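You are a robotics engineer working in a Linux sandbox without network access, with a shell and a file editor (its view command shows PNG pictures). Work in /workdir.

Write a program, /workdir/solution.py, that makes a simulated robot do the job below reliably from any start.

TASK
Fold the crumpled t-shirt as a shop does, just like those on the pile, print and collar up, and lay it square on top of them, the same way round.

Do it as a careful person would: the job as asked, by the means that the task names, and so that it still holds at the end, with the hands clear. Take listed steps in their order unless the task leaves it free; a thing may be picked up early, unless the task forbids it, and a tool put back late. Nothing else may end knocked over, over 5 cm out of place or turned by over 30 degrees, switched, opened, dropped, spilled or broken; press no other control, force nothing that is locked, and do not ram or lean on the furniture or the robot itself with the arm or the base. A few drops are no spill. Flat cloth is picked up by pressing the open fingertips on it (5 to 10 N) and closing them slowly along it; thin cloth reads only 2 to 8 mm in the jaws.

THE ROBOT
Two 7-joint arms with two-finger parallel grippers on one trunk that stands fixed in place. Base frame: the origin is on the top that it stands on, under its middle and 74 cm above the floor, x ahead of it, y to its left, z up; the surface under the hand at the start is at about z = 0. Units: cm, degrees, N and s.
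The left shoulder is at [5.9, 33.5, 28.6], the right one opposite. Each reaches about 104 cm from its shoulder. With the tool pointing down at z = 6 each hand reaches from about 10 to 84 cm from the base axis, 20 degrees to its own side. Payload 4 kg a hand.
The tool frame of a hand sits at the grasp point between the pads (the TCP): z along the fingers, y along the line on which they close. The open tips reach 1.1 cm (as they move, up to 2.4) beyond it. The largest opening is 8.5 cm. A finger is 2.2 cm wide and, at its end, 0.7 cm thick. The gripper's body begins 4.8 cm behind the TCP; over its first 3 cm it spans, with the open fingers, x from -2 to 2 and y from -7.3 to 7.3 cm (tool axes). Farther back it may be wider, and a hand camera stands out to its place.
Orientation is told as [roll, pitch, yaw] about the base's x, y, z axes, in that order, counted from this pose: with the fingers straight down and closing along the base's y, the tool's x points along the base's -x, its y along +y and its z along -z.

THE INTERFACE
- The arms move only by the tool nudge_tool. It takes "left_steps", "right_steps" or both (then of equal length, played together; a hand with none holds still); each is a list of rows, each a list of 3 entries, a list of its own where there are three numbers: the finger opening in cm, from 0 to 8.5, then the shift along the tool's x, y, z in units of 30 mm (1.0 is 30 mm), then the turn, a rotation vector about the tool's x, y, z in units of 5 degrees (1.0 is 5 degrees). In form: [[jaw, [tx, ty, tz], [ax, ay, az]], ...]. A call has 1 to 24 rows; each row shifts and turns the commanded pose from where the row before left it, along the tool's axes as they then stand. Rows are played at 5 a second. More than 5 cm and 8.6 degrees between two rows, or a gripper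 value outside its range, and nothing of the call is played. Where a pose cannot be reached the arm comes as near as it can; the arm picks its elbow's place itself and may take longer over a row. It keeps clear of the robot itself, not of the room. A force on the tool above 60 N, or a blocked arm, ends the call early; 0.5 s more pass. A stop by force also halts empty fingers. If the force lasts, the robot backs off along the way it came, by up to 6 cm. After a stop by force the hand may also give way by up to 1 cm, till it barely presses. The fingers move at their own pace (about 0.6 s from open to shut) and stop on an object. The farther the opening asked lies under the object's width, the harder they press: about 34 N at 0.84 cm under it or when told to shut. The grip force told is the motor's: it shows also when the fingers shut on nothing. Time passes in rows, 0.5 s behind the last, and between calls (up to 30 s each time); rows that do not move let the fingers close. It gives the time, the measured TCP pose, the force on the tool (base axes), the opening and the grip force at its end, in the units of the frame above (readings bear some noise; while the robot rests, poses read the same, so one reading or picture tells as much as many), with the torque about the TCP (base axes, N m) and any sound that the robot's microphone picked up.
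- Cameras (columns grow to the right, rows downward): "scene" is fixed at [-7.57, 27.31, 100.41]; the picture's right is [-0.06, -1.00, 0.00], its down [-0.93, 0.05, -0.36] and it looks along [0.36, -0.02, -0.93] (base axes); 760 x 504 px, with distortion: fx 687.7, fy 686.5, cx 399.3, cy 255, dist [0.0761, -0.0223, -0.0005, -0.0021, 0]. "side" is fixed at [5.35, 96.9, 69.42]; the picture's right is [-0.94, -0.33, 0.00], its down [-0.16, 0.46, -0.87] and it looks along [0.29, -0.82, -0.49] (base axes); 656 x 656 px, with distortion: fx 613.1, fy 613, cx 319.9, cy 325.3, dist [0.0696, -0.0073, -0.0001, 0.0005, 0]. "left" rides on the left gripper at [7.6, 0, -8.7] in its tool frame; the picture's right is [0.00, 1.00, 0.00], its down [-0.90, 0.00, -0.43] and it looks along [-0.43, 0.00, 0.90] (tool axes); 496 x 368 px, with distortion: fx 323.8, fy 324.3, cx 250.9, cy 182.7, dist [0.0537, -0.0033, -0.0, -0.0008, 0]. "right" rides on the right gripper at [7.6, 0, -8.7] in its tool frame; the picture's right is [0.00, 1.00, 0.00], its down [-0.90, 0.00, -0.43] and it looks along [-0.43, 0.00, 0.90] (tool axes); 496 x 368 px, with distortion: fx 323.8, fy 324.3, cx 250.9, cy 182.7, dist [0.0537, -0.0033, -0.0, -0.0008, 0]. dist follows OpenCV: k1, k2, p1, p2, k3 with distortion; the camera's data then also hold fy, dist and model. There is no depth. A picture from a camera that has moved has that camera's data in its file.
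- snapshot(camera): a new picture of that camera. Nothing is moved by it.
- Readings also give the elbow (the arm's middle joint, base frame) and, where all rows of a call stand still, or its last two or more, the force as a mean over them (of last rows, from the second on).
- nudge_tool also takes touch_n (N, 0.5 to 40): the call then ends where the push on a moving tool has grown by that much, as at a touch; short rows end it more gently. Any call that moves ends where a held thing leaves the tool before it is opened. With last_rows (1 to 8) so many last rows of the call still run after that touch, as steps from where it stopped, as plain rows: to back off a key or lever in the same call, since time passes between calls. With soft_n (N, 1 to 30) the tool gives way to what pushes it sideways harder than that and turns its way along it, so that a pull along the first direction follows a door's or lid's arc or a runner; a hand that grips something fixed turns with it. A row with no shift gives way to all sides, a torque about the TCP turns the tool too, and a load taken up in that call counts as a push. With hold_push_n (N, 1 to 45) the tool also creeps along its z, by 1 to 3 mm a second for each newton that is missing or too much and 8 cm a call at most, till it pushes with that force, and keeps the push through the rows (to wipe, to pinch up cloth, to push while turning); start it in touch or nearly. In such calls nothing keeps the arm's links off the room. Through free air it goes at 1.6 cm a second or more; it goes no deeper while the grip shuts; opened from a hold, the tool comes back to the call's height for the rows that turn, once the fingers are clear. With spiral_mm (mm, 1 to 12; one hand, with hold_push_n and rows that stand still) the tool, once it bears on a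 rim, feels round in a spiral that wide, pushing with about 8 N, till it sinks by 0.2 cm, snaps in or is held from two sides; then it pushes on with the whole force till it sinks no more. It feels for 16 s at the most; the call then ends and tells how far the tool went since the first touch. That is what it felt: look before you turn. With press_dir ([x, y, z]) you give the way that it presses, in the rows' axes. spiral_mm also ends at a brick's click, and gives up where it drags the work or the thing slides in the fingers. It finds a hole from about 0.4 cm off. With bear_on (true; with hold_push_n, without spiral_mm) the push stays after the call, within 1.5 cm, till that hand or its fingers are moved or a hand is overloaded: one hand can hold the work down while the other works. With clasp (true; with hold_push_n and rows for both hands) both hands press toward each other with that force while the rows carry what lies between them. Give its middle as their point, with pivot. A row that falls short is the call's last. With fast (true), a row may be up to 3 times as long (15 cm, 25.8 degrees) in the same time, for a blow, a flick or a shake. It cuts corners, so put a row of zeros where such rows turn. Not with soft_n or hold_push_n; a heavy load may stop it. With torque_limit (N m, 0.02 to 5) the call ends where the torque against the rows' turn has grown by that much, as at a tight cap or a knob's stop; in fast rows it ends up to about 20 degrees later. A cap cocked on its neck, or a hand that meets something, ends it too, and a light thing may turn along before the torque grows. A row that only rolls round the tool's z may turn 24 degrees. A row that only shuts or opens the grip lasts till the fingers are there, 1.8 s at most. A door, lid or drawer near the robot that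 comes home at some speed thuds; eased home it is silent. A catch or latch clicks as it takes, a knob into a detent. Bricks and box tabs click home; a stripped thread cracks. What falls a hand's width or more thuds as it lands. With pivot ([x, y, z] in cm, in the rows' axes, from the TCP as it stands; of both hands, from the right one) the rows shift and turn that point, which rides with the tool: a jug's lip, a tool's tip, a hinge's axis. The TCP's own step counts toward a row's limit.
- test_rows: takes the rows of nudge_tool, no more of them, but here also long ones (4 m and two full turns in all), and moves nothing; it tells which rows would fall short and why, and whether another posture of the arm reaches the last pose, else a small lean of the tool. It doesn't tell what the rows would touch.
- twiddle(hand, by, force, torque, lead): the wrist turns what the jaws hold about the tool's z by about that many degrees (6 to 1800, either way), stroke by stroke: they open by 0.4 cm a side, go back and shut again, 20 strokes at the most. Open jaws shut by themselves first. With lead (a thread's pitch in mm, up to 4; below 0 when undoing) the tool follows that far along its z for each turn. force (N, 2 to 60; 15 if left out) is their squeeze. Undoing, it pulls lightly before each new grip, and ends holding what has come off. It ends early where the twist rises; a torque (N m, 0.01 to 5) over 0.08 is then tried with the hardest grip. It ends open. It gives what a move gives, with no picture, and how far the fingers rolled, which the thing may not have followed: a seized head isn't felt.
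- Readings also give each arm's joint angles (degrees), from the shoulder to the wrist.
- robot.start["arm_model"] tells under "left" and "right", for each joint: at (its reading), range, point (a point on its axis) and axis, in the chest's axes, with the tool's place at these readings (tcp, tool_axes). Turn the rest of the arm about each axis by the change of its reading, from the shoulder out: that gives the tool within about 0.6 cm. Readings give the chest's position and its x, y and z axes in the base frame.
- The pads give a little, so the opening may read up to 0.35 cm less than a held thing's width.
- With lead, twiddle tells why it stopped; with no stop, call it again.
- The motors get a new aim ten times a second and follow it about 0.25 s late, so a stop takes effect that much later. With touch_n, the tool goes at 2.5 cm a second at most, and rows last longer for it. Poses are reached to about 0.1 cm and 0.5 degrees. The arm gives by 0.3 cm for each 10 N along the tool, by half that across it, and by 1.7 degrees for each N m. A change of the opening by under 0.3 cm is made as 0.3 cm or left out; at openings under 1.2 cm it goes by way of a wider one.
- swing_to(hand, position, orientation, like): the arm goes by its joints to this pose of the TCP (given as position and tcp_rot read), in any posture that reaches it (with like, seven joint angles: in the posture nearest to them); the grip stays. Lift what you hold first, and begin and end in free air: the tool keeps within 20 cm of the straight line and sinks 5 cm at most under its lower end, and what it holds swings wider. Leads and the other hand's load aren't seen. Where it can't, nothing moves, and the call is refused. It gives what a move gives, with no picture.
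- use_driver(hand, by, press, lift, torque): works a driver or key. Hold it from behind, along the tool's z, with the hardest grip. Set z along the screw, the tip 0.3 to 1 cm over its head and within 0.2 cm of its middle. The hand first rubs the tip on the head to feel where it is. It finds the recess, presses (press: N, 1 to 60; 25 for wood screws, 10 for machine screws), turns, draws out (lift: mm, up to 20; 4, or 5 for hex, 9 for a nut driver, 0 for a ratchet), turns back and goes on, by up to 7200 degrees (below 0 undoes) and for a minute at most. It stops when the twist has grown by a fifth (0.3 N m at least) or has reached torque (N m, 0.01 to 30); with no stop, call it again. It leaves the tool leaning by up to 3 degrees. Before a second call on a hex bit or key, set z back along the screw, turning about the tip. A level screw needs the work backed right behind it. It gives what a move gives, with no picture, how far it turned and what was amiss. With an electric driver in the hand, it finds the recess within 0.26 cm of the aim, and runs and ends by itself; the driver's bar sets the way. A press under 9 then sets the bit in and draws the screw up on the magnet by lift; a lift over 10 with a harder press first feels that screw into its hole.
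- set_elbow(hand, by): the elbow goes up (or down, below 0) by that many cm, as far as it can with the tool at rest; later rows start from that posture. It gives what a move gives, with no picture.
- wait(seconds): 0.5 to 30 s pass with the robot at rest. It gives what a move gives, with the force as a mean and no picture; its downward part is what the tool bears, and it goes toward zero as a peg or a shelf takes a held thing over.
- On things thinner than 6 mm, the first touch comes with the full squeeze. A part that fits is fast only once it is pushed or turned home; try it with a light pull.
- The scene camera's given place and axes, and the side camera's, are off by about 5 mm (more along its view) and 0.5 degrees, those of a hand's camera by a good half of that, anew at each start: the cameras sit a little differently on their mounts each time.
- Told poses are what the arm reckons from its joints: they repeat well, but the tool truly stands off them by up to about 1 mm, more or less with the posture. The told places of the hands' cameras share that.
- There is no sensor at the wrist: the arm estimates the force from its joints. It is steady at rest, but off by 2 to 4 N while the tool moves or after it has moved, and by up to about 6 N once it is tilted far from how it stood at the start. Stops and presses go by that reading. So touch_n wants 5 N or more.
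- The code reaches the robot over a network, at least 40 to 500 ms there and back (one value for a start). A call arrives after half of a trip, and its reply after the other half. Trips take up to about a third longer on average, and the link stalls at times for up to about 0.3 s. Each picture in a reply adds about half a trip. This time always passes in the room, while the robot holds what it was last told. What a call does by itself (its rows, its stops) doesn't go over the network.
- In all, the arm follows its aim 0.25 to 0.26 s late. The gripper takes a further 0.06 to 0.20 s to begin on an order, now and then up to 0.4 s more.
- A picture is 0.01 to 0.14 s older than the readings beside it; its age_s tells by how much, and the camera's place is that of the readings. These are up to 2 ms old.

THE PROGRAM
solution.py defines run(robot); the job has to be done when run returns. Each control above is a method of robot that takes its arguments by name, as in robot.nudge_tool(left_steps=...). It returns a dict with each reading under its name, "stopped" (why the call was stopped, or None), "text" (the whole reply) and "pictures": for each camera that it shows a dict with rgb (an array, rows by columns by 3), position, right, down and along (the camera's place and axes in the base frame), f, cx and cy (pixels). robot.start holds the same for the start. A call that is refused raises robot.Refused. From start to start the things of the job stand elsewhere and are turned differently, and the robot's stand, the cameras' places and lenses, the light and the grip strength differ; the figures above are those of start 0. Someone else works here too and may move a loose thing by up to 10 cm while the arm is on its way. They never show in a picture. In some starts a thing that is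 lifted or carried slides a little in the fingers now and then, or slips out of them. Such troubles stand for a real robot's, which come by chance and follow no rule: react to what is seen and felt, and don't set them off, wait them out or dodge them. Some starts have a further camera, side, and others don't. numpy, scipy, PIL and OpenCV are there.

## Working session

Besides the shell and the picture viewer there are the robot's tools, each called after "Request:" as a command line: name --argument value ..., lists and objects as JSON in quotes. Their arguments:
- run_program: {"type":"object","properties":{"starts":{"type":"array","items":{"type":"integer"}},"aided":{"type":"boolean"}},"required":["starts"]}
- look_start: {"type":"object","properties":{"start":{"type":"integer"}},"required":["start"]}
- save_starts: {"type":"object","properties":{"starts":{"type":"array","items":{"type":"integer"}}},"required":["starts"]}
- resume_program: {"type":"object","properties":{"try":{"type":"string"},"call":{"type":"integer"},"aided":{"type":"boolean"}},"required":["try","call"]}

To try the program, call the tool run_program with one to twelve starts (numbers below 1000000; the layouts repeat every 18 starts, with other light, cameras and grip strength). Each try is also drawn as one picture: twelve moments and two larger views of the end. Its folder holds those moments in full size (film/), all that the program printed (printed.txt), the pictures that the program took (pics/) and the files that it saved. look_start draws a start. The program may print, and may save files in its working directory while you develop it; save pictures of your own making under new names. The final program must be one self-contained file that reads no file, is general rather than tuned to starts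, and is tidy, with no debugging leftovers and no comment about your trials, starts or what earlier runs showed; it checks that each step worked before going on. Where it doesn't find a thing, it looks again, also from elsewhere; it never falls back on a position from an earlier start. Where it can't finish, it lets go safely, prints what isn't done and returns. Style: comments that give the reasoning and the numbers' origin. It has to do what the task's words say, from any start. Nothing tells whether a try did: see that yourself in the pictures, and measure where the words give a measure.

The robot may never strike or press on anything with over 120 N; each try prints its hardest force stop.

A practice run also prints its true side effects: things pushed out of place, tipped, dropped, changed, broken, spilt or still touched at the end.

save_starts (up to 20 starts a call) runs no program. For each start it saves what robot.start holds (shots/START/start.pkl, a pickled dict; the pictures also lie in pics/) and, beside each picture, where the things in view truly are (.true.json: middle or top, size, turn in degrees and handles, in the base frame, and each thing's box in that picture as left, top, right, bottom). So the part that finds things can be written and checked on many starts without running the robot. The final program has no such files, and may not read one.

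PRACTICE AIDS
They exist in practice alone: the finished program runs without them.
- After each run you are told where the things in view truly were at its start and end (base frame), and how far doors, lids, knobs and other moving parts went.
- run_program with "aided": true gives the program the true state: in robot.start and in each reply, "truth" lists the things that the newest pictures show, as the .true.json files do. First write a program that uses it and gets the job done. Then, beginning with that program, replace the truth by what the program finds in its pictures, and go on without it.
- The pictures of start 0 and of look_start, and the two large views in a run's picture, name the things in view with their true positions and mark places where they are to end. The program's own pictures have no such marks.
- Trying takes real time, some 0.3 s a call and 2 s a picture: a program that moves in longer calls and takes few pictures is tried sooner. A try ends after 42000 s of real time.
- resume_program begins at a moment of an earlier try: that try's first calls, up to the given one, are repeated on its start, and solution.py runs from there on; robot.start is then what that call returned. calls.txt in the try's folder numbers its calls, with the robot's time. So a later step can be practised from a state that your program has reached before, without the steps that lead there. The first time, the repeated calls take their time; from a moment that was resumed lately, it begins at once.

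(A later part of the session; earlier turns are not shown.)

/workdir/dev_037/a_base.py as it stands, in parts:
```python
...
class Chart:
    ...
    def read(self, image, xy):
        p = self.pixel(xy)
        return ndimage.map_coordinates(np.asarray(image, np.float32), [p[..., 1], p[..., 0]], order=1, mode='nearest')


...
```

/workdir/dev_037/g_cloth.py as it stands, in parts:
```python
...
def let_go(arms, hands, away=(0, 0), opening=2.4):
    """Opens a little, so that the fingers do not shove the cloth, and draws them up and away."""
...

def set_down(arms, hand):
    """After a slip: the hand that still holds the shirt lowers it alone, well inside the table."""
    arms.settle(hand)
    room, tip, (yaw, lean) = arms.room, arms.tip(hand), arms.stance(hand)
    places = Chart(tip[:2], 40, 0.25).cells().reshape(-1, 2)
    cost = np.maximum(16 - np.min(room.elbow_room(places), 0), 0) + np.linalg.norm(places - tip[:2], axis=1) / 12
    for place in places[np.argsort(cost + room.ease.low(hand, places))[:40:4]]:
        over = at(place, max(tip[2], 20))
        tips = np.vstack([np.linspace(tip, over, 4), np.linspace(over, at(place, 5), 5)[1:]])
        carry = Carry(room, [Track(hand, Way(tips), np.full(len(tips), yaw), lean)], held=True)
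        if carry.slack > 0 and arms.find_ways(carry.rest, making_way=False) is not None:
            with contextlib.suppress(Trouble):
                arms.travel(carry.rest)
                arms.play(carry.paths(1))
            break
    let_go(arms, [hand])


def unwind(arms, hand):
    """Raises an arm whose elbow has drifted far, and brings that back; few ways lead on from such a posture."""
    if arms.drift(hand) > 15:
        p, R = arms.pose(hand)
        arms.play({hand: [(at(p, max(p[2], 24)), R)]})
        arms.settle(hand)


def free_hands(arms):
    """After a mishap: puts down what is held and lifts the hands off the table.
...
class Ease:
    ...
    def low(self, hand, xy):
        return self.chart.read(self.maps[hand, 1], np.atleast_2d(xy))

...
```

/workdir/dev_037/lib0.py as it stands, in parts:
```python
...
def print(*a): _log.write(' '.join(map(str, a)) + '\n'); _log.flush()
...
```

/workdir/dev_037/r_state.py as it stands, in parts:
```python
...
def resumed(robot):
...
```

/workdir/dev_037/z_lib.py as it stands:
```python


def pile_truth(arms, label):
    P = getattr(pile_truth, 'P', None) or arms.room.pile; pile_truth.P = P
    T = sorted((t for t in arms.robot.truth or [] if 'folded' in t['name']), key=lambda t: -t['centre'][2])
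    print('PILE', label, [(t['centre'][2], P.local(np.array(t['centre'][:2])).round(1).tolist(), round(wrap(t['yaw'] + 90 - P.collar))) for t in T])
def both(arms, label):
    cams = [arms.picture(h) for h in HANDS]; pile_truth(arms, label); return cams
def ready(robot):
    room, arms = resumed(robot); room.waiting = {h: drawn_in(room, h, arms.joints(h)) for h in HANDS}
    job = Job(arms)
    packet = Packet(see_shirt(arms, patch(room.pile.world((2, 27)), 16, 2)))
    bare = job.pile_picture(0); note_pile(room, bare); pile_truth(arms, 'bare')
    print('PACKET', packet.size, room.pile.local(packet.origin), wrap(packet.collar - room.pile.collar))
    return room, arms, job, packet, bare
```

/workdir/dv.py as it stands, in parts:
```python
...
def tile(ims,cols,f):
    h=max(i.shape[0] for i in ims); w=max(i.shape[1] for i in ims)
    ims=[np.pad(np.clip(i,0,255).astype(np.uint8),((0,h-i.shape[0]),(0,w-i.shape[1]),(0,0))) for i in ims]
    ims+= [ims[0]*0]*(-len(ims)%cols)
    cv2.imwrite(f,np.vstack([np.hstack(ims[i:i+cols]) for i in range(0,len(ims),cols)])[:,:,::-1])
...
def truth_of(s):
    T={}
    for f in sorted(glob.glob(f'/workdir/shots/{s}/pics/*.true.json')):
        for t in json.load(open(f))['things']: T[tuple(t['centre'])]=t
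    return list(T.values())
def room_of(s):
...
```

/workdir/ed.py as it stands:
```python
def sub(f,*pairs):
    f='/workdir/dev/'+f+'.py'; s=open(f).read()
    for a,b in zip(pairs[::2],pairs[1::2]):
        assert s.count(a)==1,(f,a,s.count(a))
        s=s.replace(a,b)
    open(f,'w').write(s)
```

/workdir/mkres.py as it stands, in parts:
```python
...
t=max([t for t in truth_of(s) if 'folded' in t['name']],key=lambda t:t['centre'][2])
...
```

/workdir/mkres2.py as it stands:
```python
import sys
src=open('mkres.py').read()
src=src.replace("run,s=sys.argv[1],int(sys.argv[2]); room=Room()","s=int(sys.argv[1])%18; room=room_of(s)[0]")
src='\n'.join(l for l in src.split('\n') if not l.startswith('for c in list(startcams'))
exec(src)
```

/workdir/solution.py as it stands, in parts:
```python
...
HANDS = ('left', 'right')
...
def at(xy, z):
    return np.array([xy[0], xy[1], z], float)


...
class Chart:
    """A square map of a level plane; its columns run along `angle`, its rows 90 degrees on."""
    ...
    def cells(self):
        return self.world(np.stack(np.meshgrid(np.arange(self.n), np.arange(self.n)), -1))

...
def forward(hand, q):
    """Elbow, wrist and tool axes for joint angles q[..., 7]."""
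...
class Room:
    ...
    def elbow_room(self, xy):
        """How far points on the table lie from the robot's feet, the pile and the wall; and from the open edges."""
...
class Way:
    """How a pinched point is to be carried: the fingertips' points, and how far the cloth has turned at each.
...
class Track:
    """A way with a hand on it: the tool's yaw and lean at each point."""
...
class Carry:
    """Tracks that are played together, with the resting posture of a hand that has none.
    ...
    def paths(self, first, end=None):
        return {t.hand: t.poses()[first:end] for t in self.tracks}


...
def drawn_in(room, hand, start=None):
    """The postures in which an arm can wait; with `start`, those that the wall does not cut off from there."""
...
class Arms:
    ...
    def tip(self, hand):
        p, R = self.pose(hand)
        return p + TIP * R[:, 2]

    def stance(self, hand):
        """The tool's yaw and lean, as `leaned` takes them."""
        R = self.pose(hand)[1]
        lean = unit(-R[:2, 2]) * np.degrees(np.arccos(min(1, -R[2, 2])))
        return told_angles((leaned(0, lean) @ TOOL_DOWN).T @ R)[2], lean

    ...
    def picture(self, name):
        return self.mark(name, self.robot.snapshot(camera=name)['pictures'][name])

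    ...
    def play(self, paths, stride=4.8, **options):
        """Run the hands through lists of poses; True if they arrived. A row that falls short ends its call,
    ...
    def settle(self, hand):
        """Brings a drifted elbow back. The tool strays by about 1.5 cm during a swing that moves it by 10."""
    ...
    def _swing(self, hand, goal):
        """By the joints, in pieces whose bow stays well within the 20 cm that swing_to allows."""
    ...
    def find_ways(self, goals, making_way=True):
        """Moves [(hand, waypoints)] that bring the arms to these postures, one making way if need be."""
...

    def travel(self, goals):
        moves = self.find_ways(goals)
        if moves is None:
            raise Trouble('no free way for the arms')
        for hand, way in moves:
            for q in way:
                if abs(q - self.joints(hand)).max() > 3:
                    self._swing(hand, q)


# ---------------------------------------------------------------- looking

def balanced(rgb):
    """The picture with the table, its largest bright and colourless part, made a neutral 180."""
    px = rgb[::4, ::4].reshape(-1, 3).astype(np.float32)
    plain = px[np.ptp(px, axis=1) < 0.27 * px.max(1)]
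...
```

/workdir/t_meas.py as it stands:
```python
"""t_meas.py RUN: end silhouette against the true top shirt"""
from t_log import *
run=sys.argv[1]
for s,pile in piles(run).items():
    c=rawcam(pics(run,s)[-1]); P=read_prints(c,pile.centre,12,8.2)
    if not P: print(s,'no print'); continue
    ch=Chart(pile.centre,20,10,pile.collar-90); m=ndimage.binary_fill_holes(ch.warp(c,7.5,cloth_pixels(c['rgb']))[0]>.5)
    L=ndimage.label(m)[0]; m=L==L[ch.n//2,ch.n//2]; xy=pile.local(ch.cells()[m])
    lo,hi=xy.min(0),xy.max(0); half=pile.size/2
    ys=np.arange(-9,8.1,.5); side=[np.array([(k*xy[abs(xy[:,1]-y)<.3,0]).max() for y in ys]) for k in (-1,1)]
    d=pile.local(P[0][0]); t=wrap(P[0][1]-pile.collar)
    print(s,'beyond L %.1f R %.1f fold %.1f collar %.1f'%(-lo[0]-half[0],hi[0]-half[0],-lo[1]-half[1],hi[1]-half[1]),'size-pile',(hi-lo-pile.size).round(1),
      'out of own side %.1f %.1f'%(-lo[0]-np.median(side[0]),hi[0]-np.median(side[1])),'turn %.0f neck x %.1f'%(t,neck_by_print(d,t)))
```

View /workdir/view/a.png

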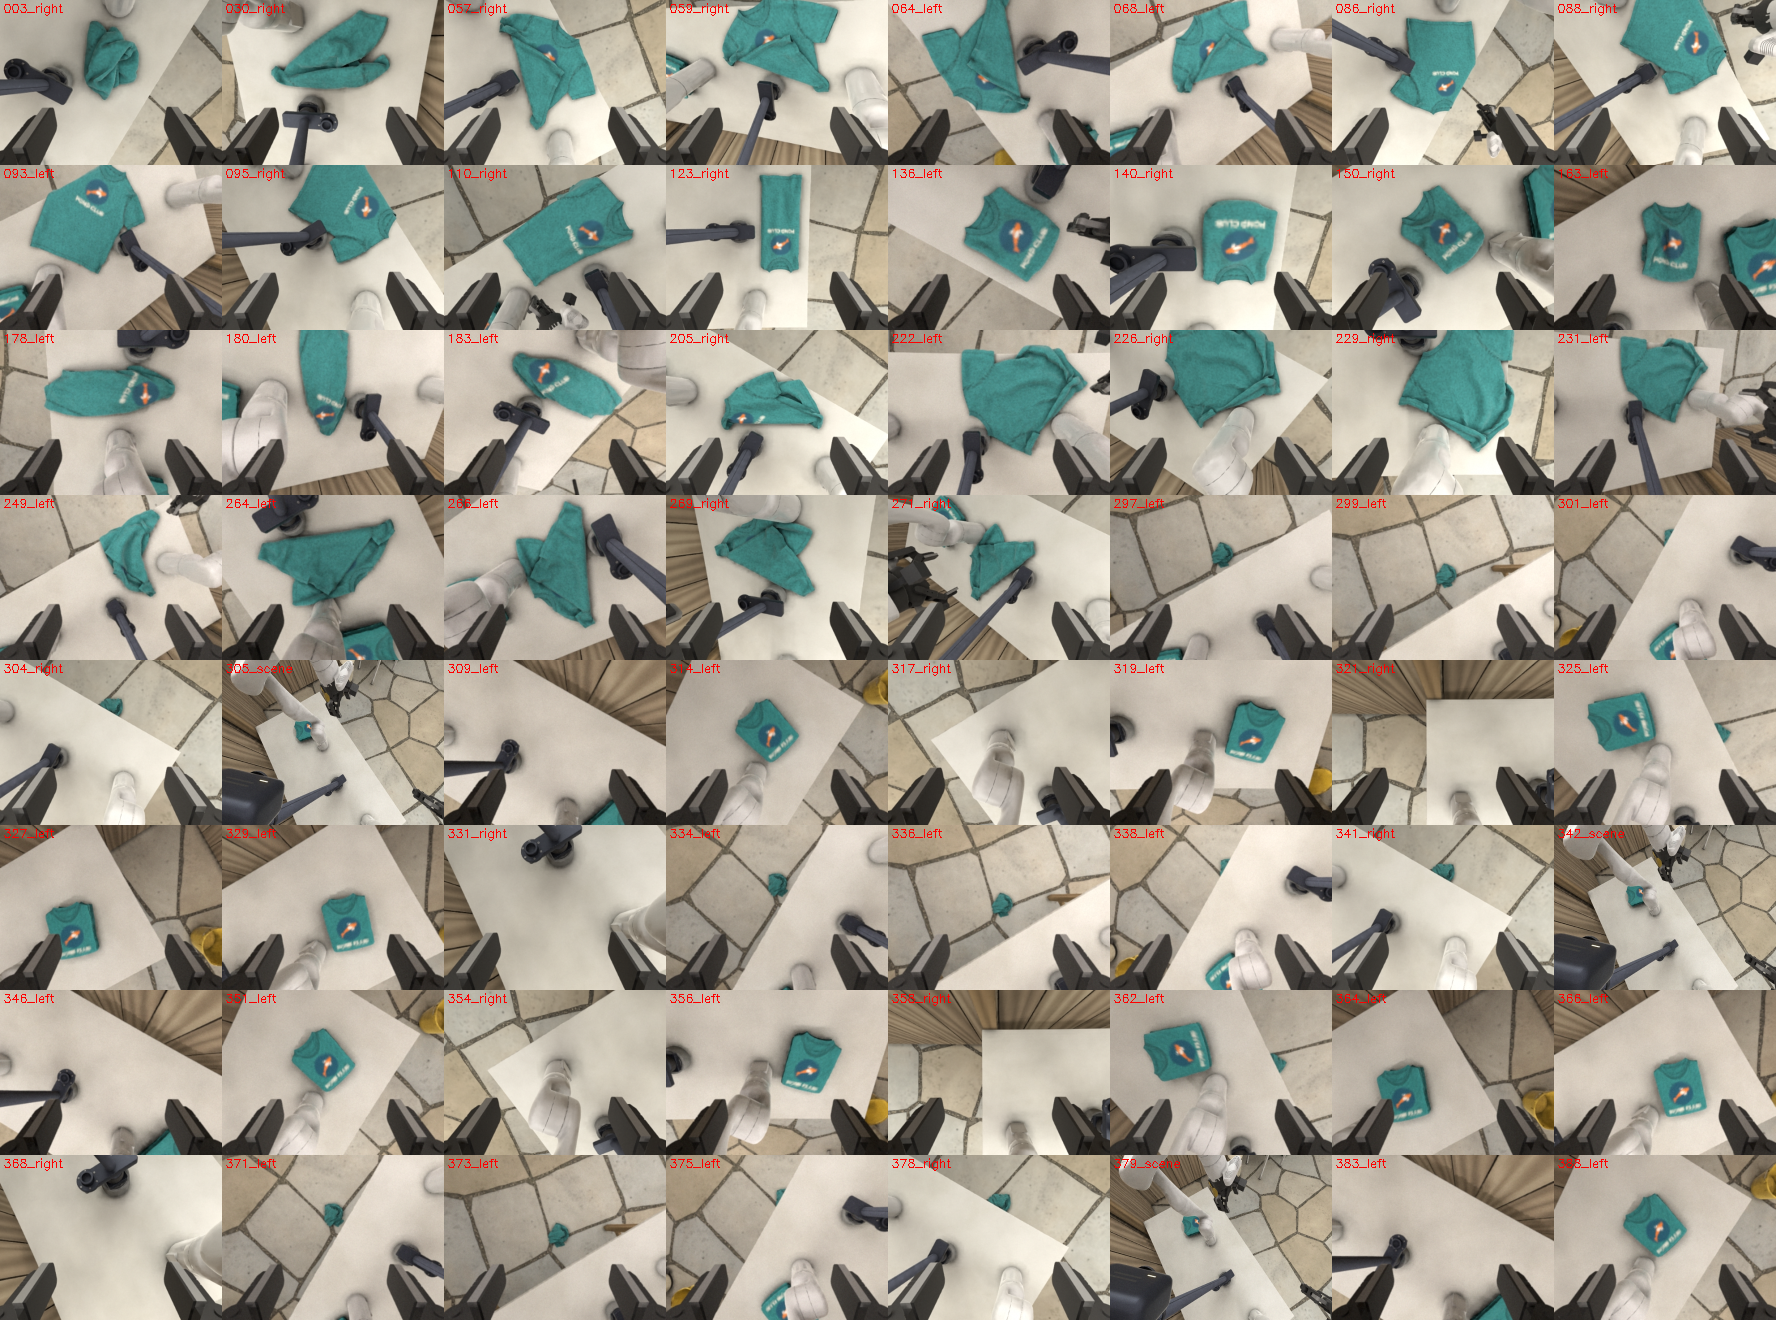

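View /workdir/runs/037_start140/film.png

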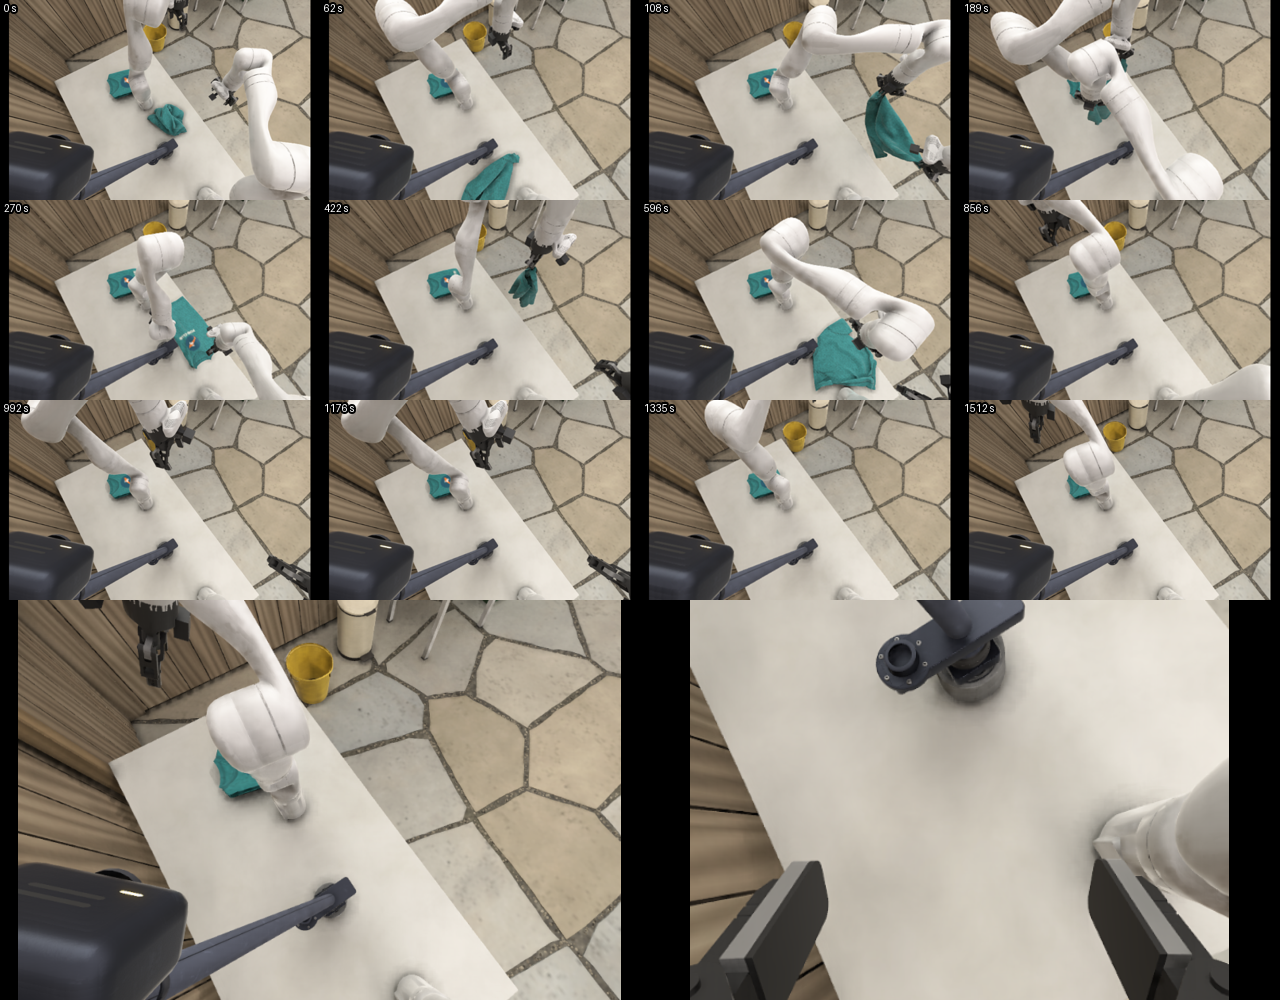

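```bash
cd /workdir; python3 - <<'E'
import glob
fs=sorted(glob.glob('runs/037_start140/pics/*.png'),key=lambda f:int(f.split('/')[-1].split('_')[0])); fs=[f for f in fs if '/000_' not in f]
L=open('runs/037_start140/calls.txt').read().splitlines(); S=[i for i,l in enumerate(L) if 'snapshot' in l]
k=[i for i,f in enumerate(fs) if '271_' in f][0]; print(len(fs),len(S)); print('\n'.join(L[S[k]:S[k+1]+1]))
E
python3 - <<'E'
import sys; sys.path.insert(0,'/workdir')
from dv import *
ims=[]
for s in (133,134,139,141,142,143):
    fs=sorted(glob.glob(f'runs/037_start{s}/pics/*.png'),key=lambda f:int(f.split('/')[-1].split('_')[0])); fs=[f for f in fs if '/000_' not in f]; last=-99
    for f in fs:
        n=int(f.split('/')[-1].split('_')[0])
        if n-last>6:
            im=cv2.resize(cv2.imread(f)[:,:,::-1],(150,111),interpolation=cv2.INTER_AREA).copy(); cv2.putText(im,f'{s} {n}',(3,12),0,.4,(255,0,0),1); ims.append(im)
        last=n
tile(ims,13,'view/a.png'); print(len(ims))
E
```

```text
141 141
226 731.8 s snapshot
227 740.3 s swing_to
228 743.7 s swing_to
229 753.7 s swing_to
230 755.0 s nudge_tool
231 762.8 s nudge_tool
232 765.1 s nudge_tool
233 771.2 s nudge_tool
234 772.3 s nudge_tool
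235 773.4 s nudge_tool
236 778.8 s swing_to
237 779.7 s nudge_tool
238 780.6 s nudge_tool
239 781.5 s nudge_tool
240 782.4 s nudge_tool
241 783.3 s nudge_tool
242 784.2 s nudge_tool
243 785.1 s nudge_tool
244 786.4 s nudge_tool
245 787.5 s nudge_tool
246 791.8 s swing_to
247 795.3 s swing_to
248 797.0 s nudge_tool
249 797.1 s snapshot
144
```

View /workdir/view/a.png

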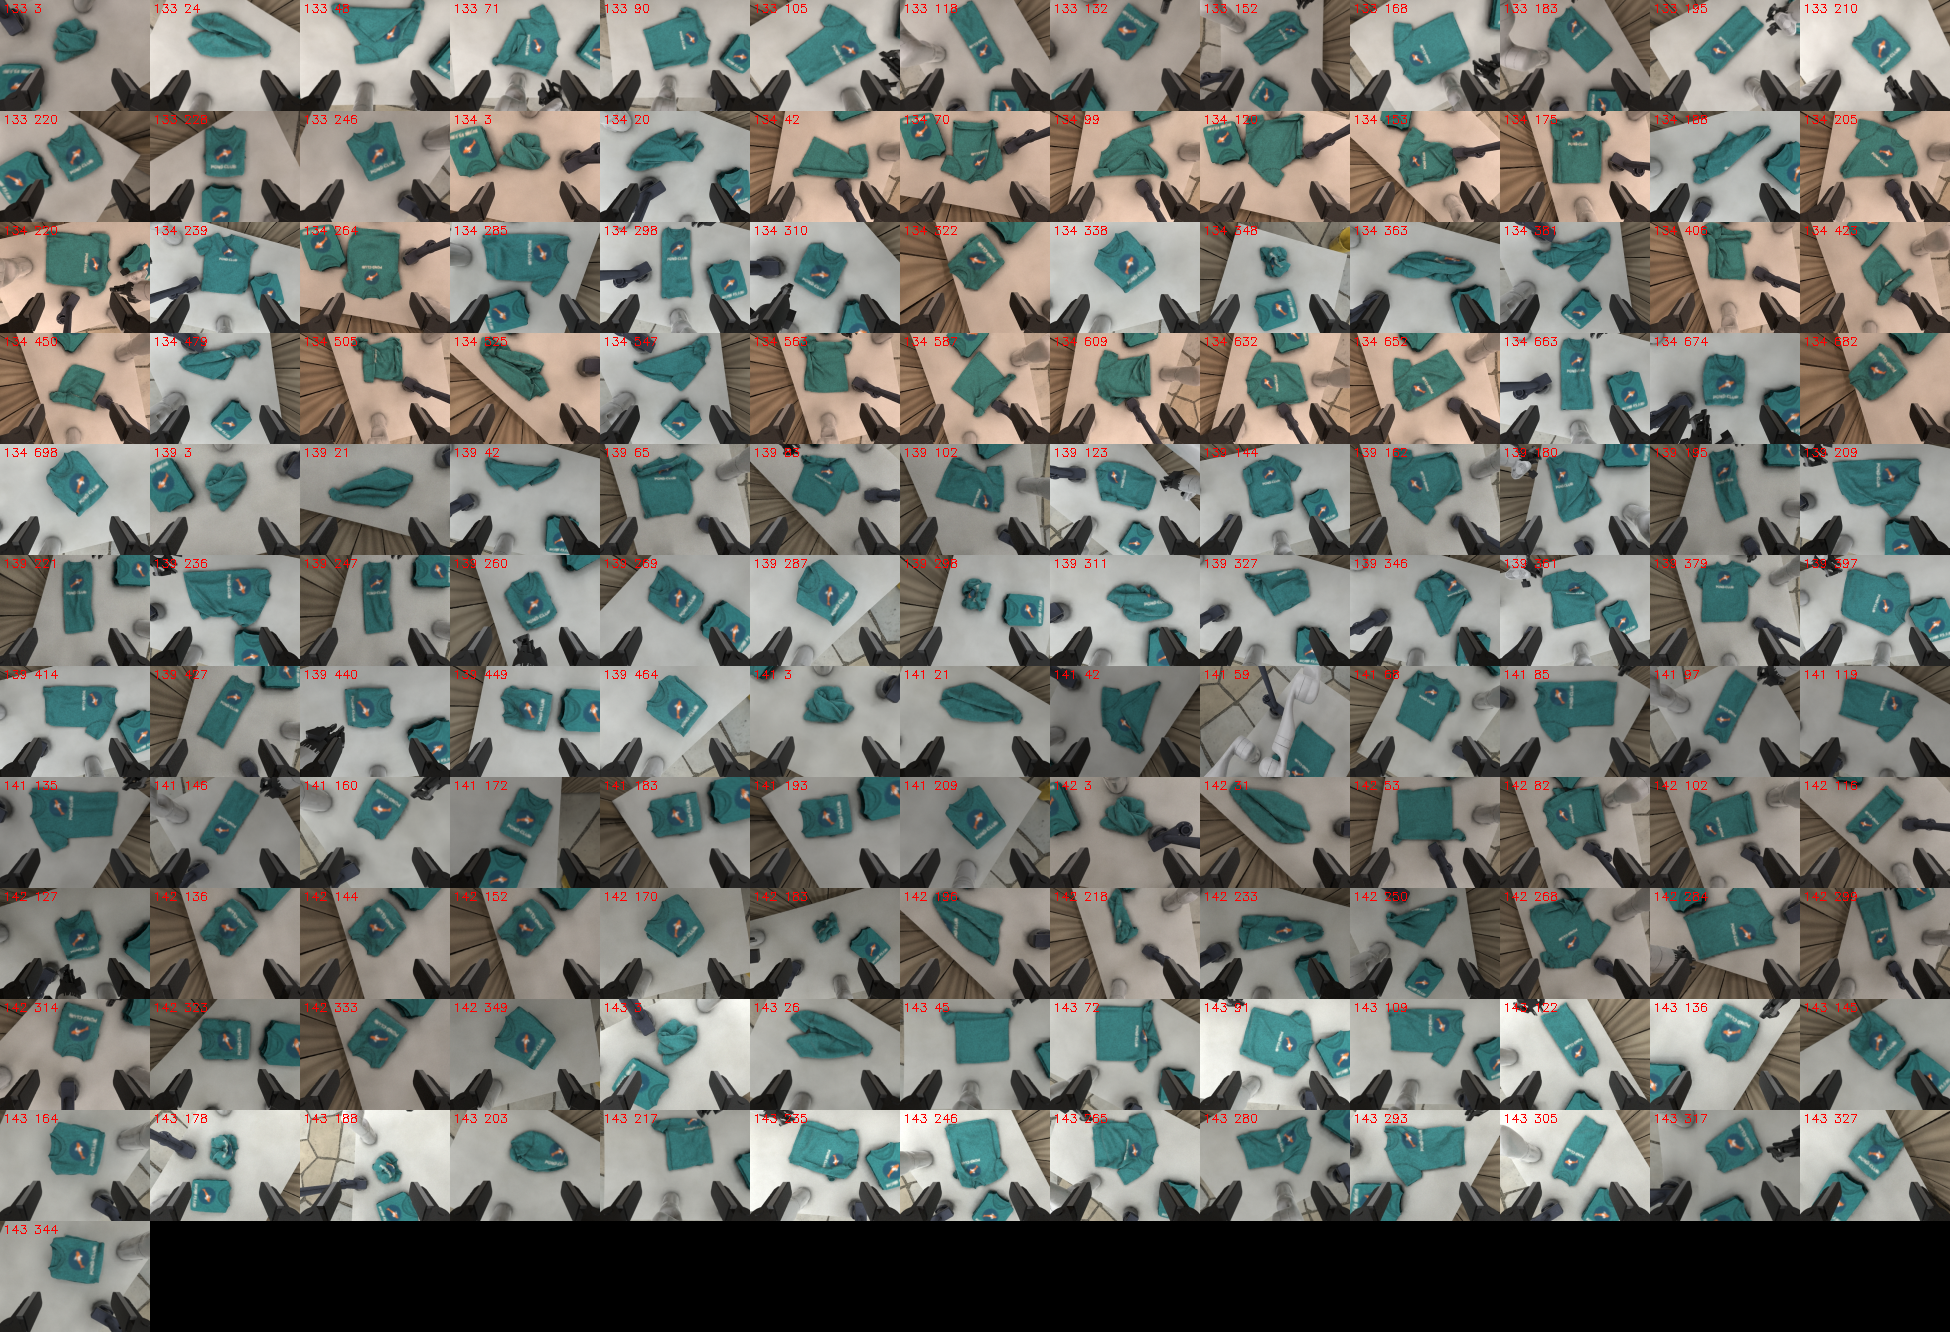

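```bash
cd /workdir; cp solution.py solution_037.txt
python3 - <<'E'
from ed import sub
s=open('dev/g_cloth.py').read(); old=s[s.index('def set_down'):s.index('def unwind')]
sub('g_cloth',old,'''def lower(arms, hand):
    """Brings one hand down with the shirt, well inside the table; True if it got there."""
    room, tip, (yaw, lean) = arms.room, arms.tip(hand), arms.stance(hand)
    places = Chart(tip[:2], 40, 0.25).cells().reshape(-1, 2)
    cost = np.maximum(16 - np.min(room.elbow_room(places), 0), 0) + np.linalg.norm(places - tip[:2], axis=1) / 12
    for place in places[np.argsort(cost + room.ease.low(hand, places))[:40:4]]:
        over = at(place, max(tip[2], 20))
        tips = np.vstack([np.linspace(tip, over, 4), np.linspace(over, at(place, 5), 5)[1:]])
        carry = Carry(room, [Track(hand, Way(tips), np.full(len(tips), yaw), lean)], held=True)
        if carry.slack > 0 and arms.try_travel(carry.rest, making_way=False):
            return arms.play(carry.paths(1))
    return False


def set_down(arms, hand):
    """After a slip: the hand that still holds the shirt puts it down alone. If the arm cannot get on from
    its posture, it first swings to a drawn-in one over the table, so that nothing falls to the floor."""
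    room = arms.room
    arms.settle(hand)
    if not lower(arms, hand):
        inside = np.min(room.elbow_room(forward(hand, room.waiting[hand])[1][:, :2]), 0)
        if any(arms.try_travel({hand: q}) for q in room.waiting[hand][np.argsort(-inside)[:12]]):
            lower(arms, hand)
    let_go(arms, [hand])


''')
sub('d_arms','''    def travel(self, goals):
        moves = self.find_ways(goals)
''','''    def travel(self, goals, making_way=True):
        moves = self.find_ways(goals, making_way)
''','''                    self._swing(hand, q)
''','''                    self._swing(hand, q)

    def try_travel(self, goals, making_way=True):
        with contextlib.suppress(Trouble):
            self.travel(goals, making_way)
            return True
        return False
''')
s=open('mkres2.py').read()
s=s.replace("exec(src)","src=src.replace(\"t=max([t for t in truth_of(s) if 'folded' in t['name']],\",\"t=max([t for t in truth_of(s) if 'folded' in t['name']] or [dict(centre=[.9,52.1,5.2],yaw=74.)],\")\nexec(src)")
open('mkres2.py','w').write(s)
E
python3 mkres2.py 140; grep -n "room.pile=" dev/r_state.py; python3 - <<'E'
from dv import *
for s in (14,8,3):
    room,_=room_of(s); print(s,room.corners.round().tolist())
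    for h in HANDS:
        w=drawn_in(room,h,np.array([0,-10,0,100,0,90,0.])); xy=forward(h,w)[1][:,:2]; ins=np.min(room.elbow_room(xy),0); o=np.argsort(-ins)[:12]; print(h,len(w),ins[o].round(),xy[o[0]].round())
E
cat > dev/z4.py <<'E'


def run(robot):
    print(robot.start['text'])
    room, arms = resumed(robot); room.waiting = {h: drawn_in(room, h, np.array([0, -10, 0, 100, 0, 90, 0.])) for h in HANDS}
    print(free_hands(arms).mean(0)); arms.picture('scene'); print(robot.truth)
E
./build.sh dev/r_state.py dev/z_lib.py dev/z4.py
```

```text
18:    room=Room(); room.__dict__.update(ROOM); room.pile=Pile(np.array([0.9, 52.1])-2.25*heading(164.0),164.0,6.2)
14 [[-37.0, -42.0], [30.0, -42.0], [30.0, 81.0], [-37.0, 81.0]]
left 51 [13. 12. 11. 11. 11. 11. 11. 11. 11. 11. 11. 11.] [18. 12.]
right 51 [13. 12. 11. 11. 11. 11. 11. 11. 11. 11. 11. 11.] [ 18. -12.]
8 [[47.0, -81.0], [94.0, -33.0], [3.0, 56.0], [-44.0, 8.0]]
left 17 [18. 16. 13. 12. 11. 11. 11. 11. 11.  9.  8.  8.] [21. 15.]
right 51 [16. 12. 12. 11. 11. 11. 11. 11. 11. 11. 11. 11.] [ 18. -12.]
3 [[-5.0, -66.0], [63.0, -66.0], [63.0, 63.0], [-5.0, 63.0]]
left 51 [19. 19. 19. 19. 19. 19. 19. 19. 19. 16. 16. 13.] [24. 18.]
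right 51 [16. 12. 12. 11. 11. 11. 11. 11. 11. 11. 10. 10.] [ 18. -12.]
```

```bash
cd /workdir; ls; cat build.sh final.sh; cat dev/z4.py dev/z_lib.py dev/r_state.py
```

```text
big.py
build.sh
dev
dev_016
dev_024
dev_026
dev_027
dev_028
dev_029
dev_037
dev_old
dig.sh
dry.py
dv.py
ed.py
ends
endview.py
fake.py
final.sh
geo.py
mkres.py
mkres2.py
mont.py
pics
pinches.py
raw.py
runs
seq.py
sheet.py
shots
show.py
solution.py
solution_037.txt
start0
t_all.py
t_ba.py
t_bth.py
t_c1.py
t_c2.py
t_chk.py
t_clb.py
t_col.py
t_col2.py
t_col3.py
t_col4.py
t_del.py
t_drag.py
t_end.py
t_f1.py
t_fin.py
t_fl.py
t_g.py
t_hem.py
t_j1.py
t_k.py
t_l1.py
t_l2.py
t_lag.py
t_lay.py
t_lo.py
t_log.py
t_mask.py
t_meas.py
t_nk.py
t_nk2.py
t_p1.py
t_p2.py
t_p3.py
t_pil.py
t_pile0.py
t_pk2.py
t_pm.py
t_pr.py
t_pr2.py
t_pr3.py
t_q.py
t_rel.py
t_res.py
t_ridge.py
t_room.py
t_rough.py
t_s.py
t_seq.py
t_sl2.py
t_slide.py
t_some.py
t_sw.py
t_t1.py
t_tow.py
t_w1.py
t_w2.py
t_wall.py
t_y.py
tables.pkl
view

## run 028 (unaided final build = dev_028, starts 108-119)
all 12 on the pile, no force stops, no side effects. 118: pile sheared (top shirt 3.3 cm, moved 2 cm by unknown cause, then by a climb) -> count as failed;
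114: small rumple at a fold corner. Many redos (12 accepted of 27 packets); 108, 116 nearly out of rounds. final.sh builds the final file.
tools for unaided runs: ends/RUN.txt (start x y yaw), t_fin.py, t_log.py, t_del.py, t_seq.py, t_some.py, t_pil.py

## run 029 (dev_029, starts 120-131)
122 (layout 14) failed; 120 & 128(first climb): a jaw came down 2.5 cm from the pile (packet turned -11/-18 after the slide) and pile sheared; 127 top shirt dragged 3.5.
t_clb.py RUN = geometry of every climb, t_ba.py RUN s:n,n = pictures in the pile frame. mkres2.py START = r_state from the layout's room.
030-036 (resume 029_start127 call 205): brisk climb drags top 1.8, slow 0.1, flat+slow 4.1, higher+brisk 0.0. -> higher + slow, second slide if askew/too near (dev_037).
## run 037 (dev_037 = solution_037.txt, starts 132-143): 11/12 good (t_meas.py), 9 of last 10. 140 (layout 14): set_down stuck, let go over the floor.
#!/bin/bash
cd /workdir; cat dev/[a-h]_*.py "$@" dev/harness.py > solution.py; python3 -c "import ast;ast.parse(open('solution.py').read())"
#!/bin/bash
# builds the final solution.py: no harness, no debugging lines
cd /workdir
python3 - <<'PY'
import glob,re,ast
s=''.join(open(f).read() for f in sorted(glob.glob('dev/[a-h]_*.py')))
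s=''.join(l for l in s.splitlines(True) if not l.rstrip().endswith('#DBG'))
s=re.sub(r'\n{4,}','\n\n\n',s)
ast.parse(s); assert 'note(' not in s and 'DBG' not in s
open('solution.py','w').write(s); print(len(s.splitlines()),'lines; longest',max(map(len,s.splitlines())))
PY


def run(robot):
    print(robot.start['text'])
    room, arms = resumed(robot); room.waiting = {h: drawn_in(room, h, np.array([0, -10, 0, 100, 0, 90, 0.])) for h in HANDS}
    print(free_hands(arms).mean(0)); arms.picture('scene'); print(robot.truth)


def pile_truth(arms, label):
    P = getattr(pile_truth, 'P', None) or arms.room.pile; pile_truth.P = P
    T = sorted((t for t in arms.robot.truth or [] if 'folded' in t['name']), key=lambda t: -t['centre'][2])
    print('PILE', label, [(t['centre'][2], P.local(np.array(t['centre'][:2])).round(1).tolist(), round(wrap(t['yaw'] + 90 - P.collar))) for t in T])
def both(arms, label):
    cams = [arms.picture(h) for h in HANDS]; pile_truth(arms, label); return cams
def ready(robot):
    room, arms = resumed(robot); room.waiting = {h: drawn_in(room, h, arms.joints(h)) for h in HANDS}
    job = Job(arms)
    packet = Packet(see_shirt(arms, patch(room.pile.world((2, 27)), 16, 2)))
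    bare = job.pile_picture(0); note_pile(room, bare); pile_truth(arms, 'bare')
    print('PACKET', packet.size, room.pile.local(packet.origin), wrap(packet.collar - room.pile.collar))
    return room, arms, job, packet, bare


from numpy import array
ROOM={'angle': np.float64(0.0), 'axes': array([[ 1., -0.],
       [ 0.,  1.]]), 'lo': array([-37., -42.]), 'hi': array([30., 81.]), 'corners': array([[-37., -42.],
       [ 30., -42.],
       [ 30.,  81.],
       [-37.,  81.]]), 'sides': [(array([-1., -0.]), np.float64(37.0)), (array([1., 0.]), np.float64(30.0)), (array([ 0., -1.]), np.float64(42.0)), (array([-0.,  1.]), np.float64(81.0))], 'back': 0, 'walls': [(array([-1., -0.]), np.float64(38.0))]}
def note(*a): print(*a)
_n = [0]
def tr(arms): return [t for t in arms.robot.truth or [] if 'neck' in t]
def look(arms, points, z=0.5, **options):
    shirt = see_shirt(arms, points, z, **options); t = tr(arms)
    print('SEE', _n[0], 'area %.0f blue %.0f' % (shirt.area, shirt.blue.sum() / 16), t and [t[0][k] for k in ('lies_open', 'own_corners', 'neck', 'top_z')]); _n[0] += 1
    return shirt
def resumed(robot):
    Room.add=lambda s,c:None; Room.fit=lambda s:None
    room=Room(); room.__dict__.update(ROOM); room.pile=Pile(np.array([0.9, 52.1])-2.25*heading(164.0),164.0,6.2)
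    pics={h:robot.snapshot(camera=h)['pictures'][h] for h in HANDS}
    robot.start=dict(robot.start,pictures=pics); arms=Arms(robot,room)
    arms.state=robot.wait(seconds=0.5); arms.jaw={h:min(8.5,round(arms.gap(h),1)) if arms.gap(h)>1.2 else 0 for h in HANDS}
    room.ease=Ease(room)
    return room,arms
```

```bash
cd /workdir; diff -ru dev_037 dev | head -300; wc -l dev/[a-h]_*.py
```

```text
diff -ru dev_037/d_arms.py dev/d_arms.py
--- dev_037/d_arms.py	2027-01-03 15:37:46.511498529 +0000
+++ dev/d_arms.py	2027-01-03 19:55:47.482240092 +0000
@@ -123,11 +123,17 @@
                 return moves
         return None
 
-    def travel(self, goals):
-        moves = self.find_ways(goals)
+    def travel(self, goals, making_way=True):
+        moves = self.find_ways(goals, making_way)
         if moves is None:
             raise Trouble('no free way for the arms')
         for hand, way in moves:
             for q in way:
                 if abs(q - self.joints(hand)).max() > 3:
                     self._swing(hand, q)
+
+    def try_travel(self, goals, making_way=True):
+        with contextlib.suppress(Trouble):
+            self.travel(goals, making_way)
+            return True
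+        return False
diff -ru dev_037/g_cloth.py dev/g_cloth.py
--- dev_037/g_cloth.py	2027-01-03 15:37:46.512491389 +0000
+++ dev/g_cloth.py	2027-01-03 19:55:47.481961662 +0000
@@ -44,9 +44,8 @@
     return held
 
 
-def set_down(arms, hand):
-    """After a slip: the hand that still holds the shirt lowers it alone, well inside the table."""
-    arms.settle(hand)
+def lower(arms, hand):
+    """Brings one hand down with the shirt, well inside the table; True if it got there."""
     room, tip, (yaw, lean) = arms.room, arms.tip(hand), arms.stance(hand)
     places = Chart(tip[:2], 40, 0.25).cells().reshape(-1, 2)
     cost = np.maximum(16 - np.min(room.elbow_room(places), 0), 0) + np.linalg.norm(places - tip[:2], axis=1) / 12
@@ -54,11 +53,20 @@
         over = at(place, max(tip[2], 20))
         tips = np.vstack([np.linspace(tip, over, 4), np.linspace(over, at(place, 5), 5)[1:]])
         carry = Carry(room, [Track(hand, Way(tips), np.full(len(tips), yaw), lean)], held=True)
-        if carry.slack > 0 and arms.find_ways(carry.rest, making_way=False) is not None:
-            with contextlib.suppress(Trouble):
-                arms.travel(carry.rest)
-                arms.play(carry.paths(1))
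-            break
+        if carry.slack > 0 and arms.try_travel(carry.rest, making_way=False):
+            return arms.play(carry.paths(1))
+    return False
+
+
+def set_down(arms, hand):
+    """After a slip: the hand that still holds the shirt puts it down alone. If the arm cannot get on from
+    its posture, it first swings to a drawn-in one over the table, so that nothing falls to the floor."""
+    room = arms.room
+    arms.settle(hand)
+    if not lower(arms, hand):
+        inside = np.min(room.elbow_room(forward(hand, room.waiting[hand])[1][:, :2]), 0)
+        if any(arms.try_travel({hand: q}) for q in room.waiting[hand][np.argsort(-inside)[:12]]):
+            lower(arms, hand)
     let_go(arms, [hand])
 
 
diff -ru dev_037/r_state.py dev/r_state.py
--- dev_037/r_state.py	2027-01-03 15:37:46.513359179 +0000
+++ dev/r_state.py	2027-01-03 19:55:47.921148018 +0000
@@ -1,11 +1,11 @@
 
 
 from numpy import array
-ROOM={'angle': np.float64(44.5), 'axes': array([[ 0.71325045, -0.70090926],
-       [ 0.70090926,  0.71325045]]), 'lo': array([-24., -95.]), 'hi': array([43., 31.]), 'corners': array([[ 49.46836933, -84.58061501],
-       [ 97.25614942, -37.6196943 ],
-       [  8.94158212,  52.24986229],
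-       [-38.84619797,   5.28894158]]), 'sides': [(array([-0.71325045, -0.70090926]), np.float64(24.0)), (array([0.71325045, 0.70090926]), np.float64(43.0)), (array([ 0.70090926, -0.71325045]), np.float64(95.0)), (array([-0.70090926,  0.71325045]), np.float64(31.0))], 'back': 1, 'walls': [(array([0.71325045, 0.70090926]), np.float64(44.0)), (array([ 0.70090926, -0.71325045]), np.float64(110.0))]}
+ROOM={'angle': np.float64(0.0), 'axes': array([[ 1., -0.],
+       [ 0.,  1.]]), 'lo': array([-37., -42.]), 'hi': array([30., 81.]), 'corners': array([[-37., -42.],
+       [ 30., -42.],
+       [ 30.,  81.],
+       [-37.,  81.]]), 'sides': [(array([-1., -0.]), np.float64(37.0)), (array([1., 0.]), np.float64(30.0)), (array([ 0., -1.]), np.float64(42.0)), (array([-0.,  1.]), np.float64(81.0))], 'back': 0, 'walls': [(array([-1., -0.]), np.float64(38.0))]}
 def note(*a): print(*a)
 _n = [0]
 def tr(arms): return [t for t in arms.robot.truth or [] if 'neck' in t]
@@ -15,7 +15,7 @@
     return shirt
 def resumed(robot):
     Room.add=lambda s,c:None; Room.fit=lambda s:None
-    room=Room(); room.__dict__.update(ROOM); room.pile=Pile(np.array([35.6, -44.8])-2.25*heading(11.0),11.0,6.2)
+    room=Room(); room.__dict__.update(ROOM); room.pile=Pile(np.array([0.9, 52.1])-2.25*heading(164.0),164.0,6.2)
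     pics={h:robot.snapshot(camera=h)['pictures'][h] for h in HANDS}
     robot.start=dict(robot.start,pictures=pics); arms=Arms(robot,room)
     arms.state=robot.wait(seconds=0.5); arms.jaw={h:min(8.5,round(arms.gap(h),1)) if arms.gap(h)>1.2 else 0 for h in HANDS}
Only in dev: z4.py
   295 dev/a_base.py
   101 dev/b_room.py
   258 dev/c_plan.py
   139 dev/d_arms.py
    64 dev/e_eyes.py
   270 dev/f_find.py
   335 dev/g_cloth.py
   241 dev/g_packet.py
   373 dev/h_job.py
  2076 total
```

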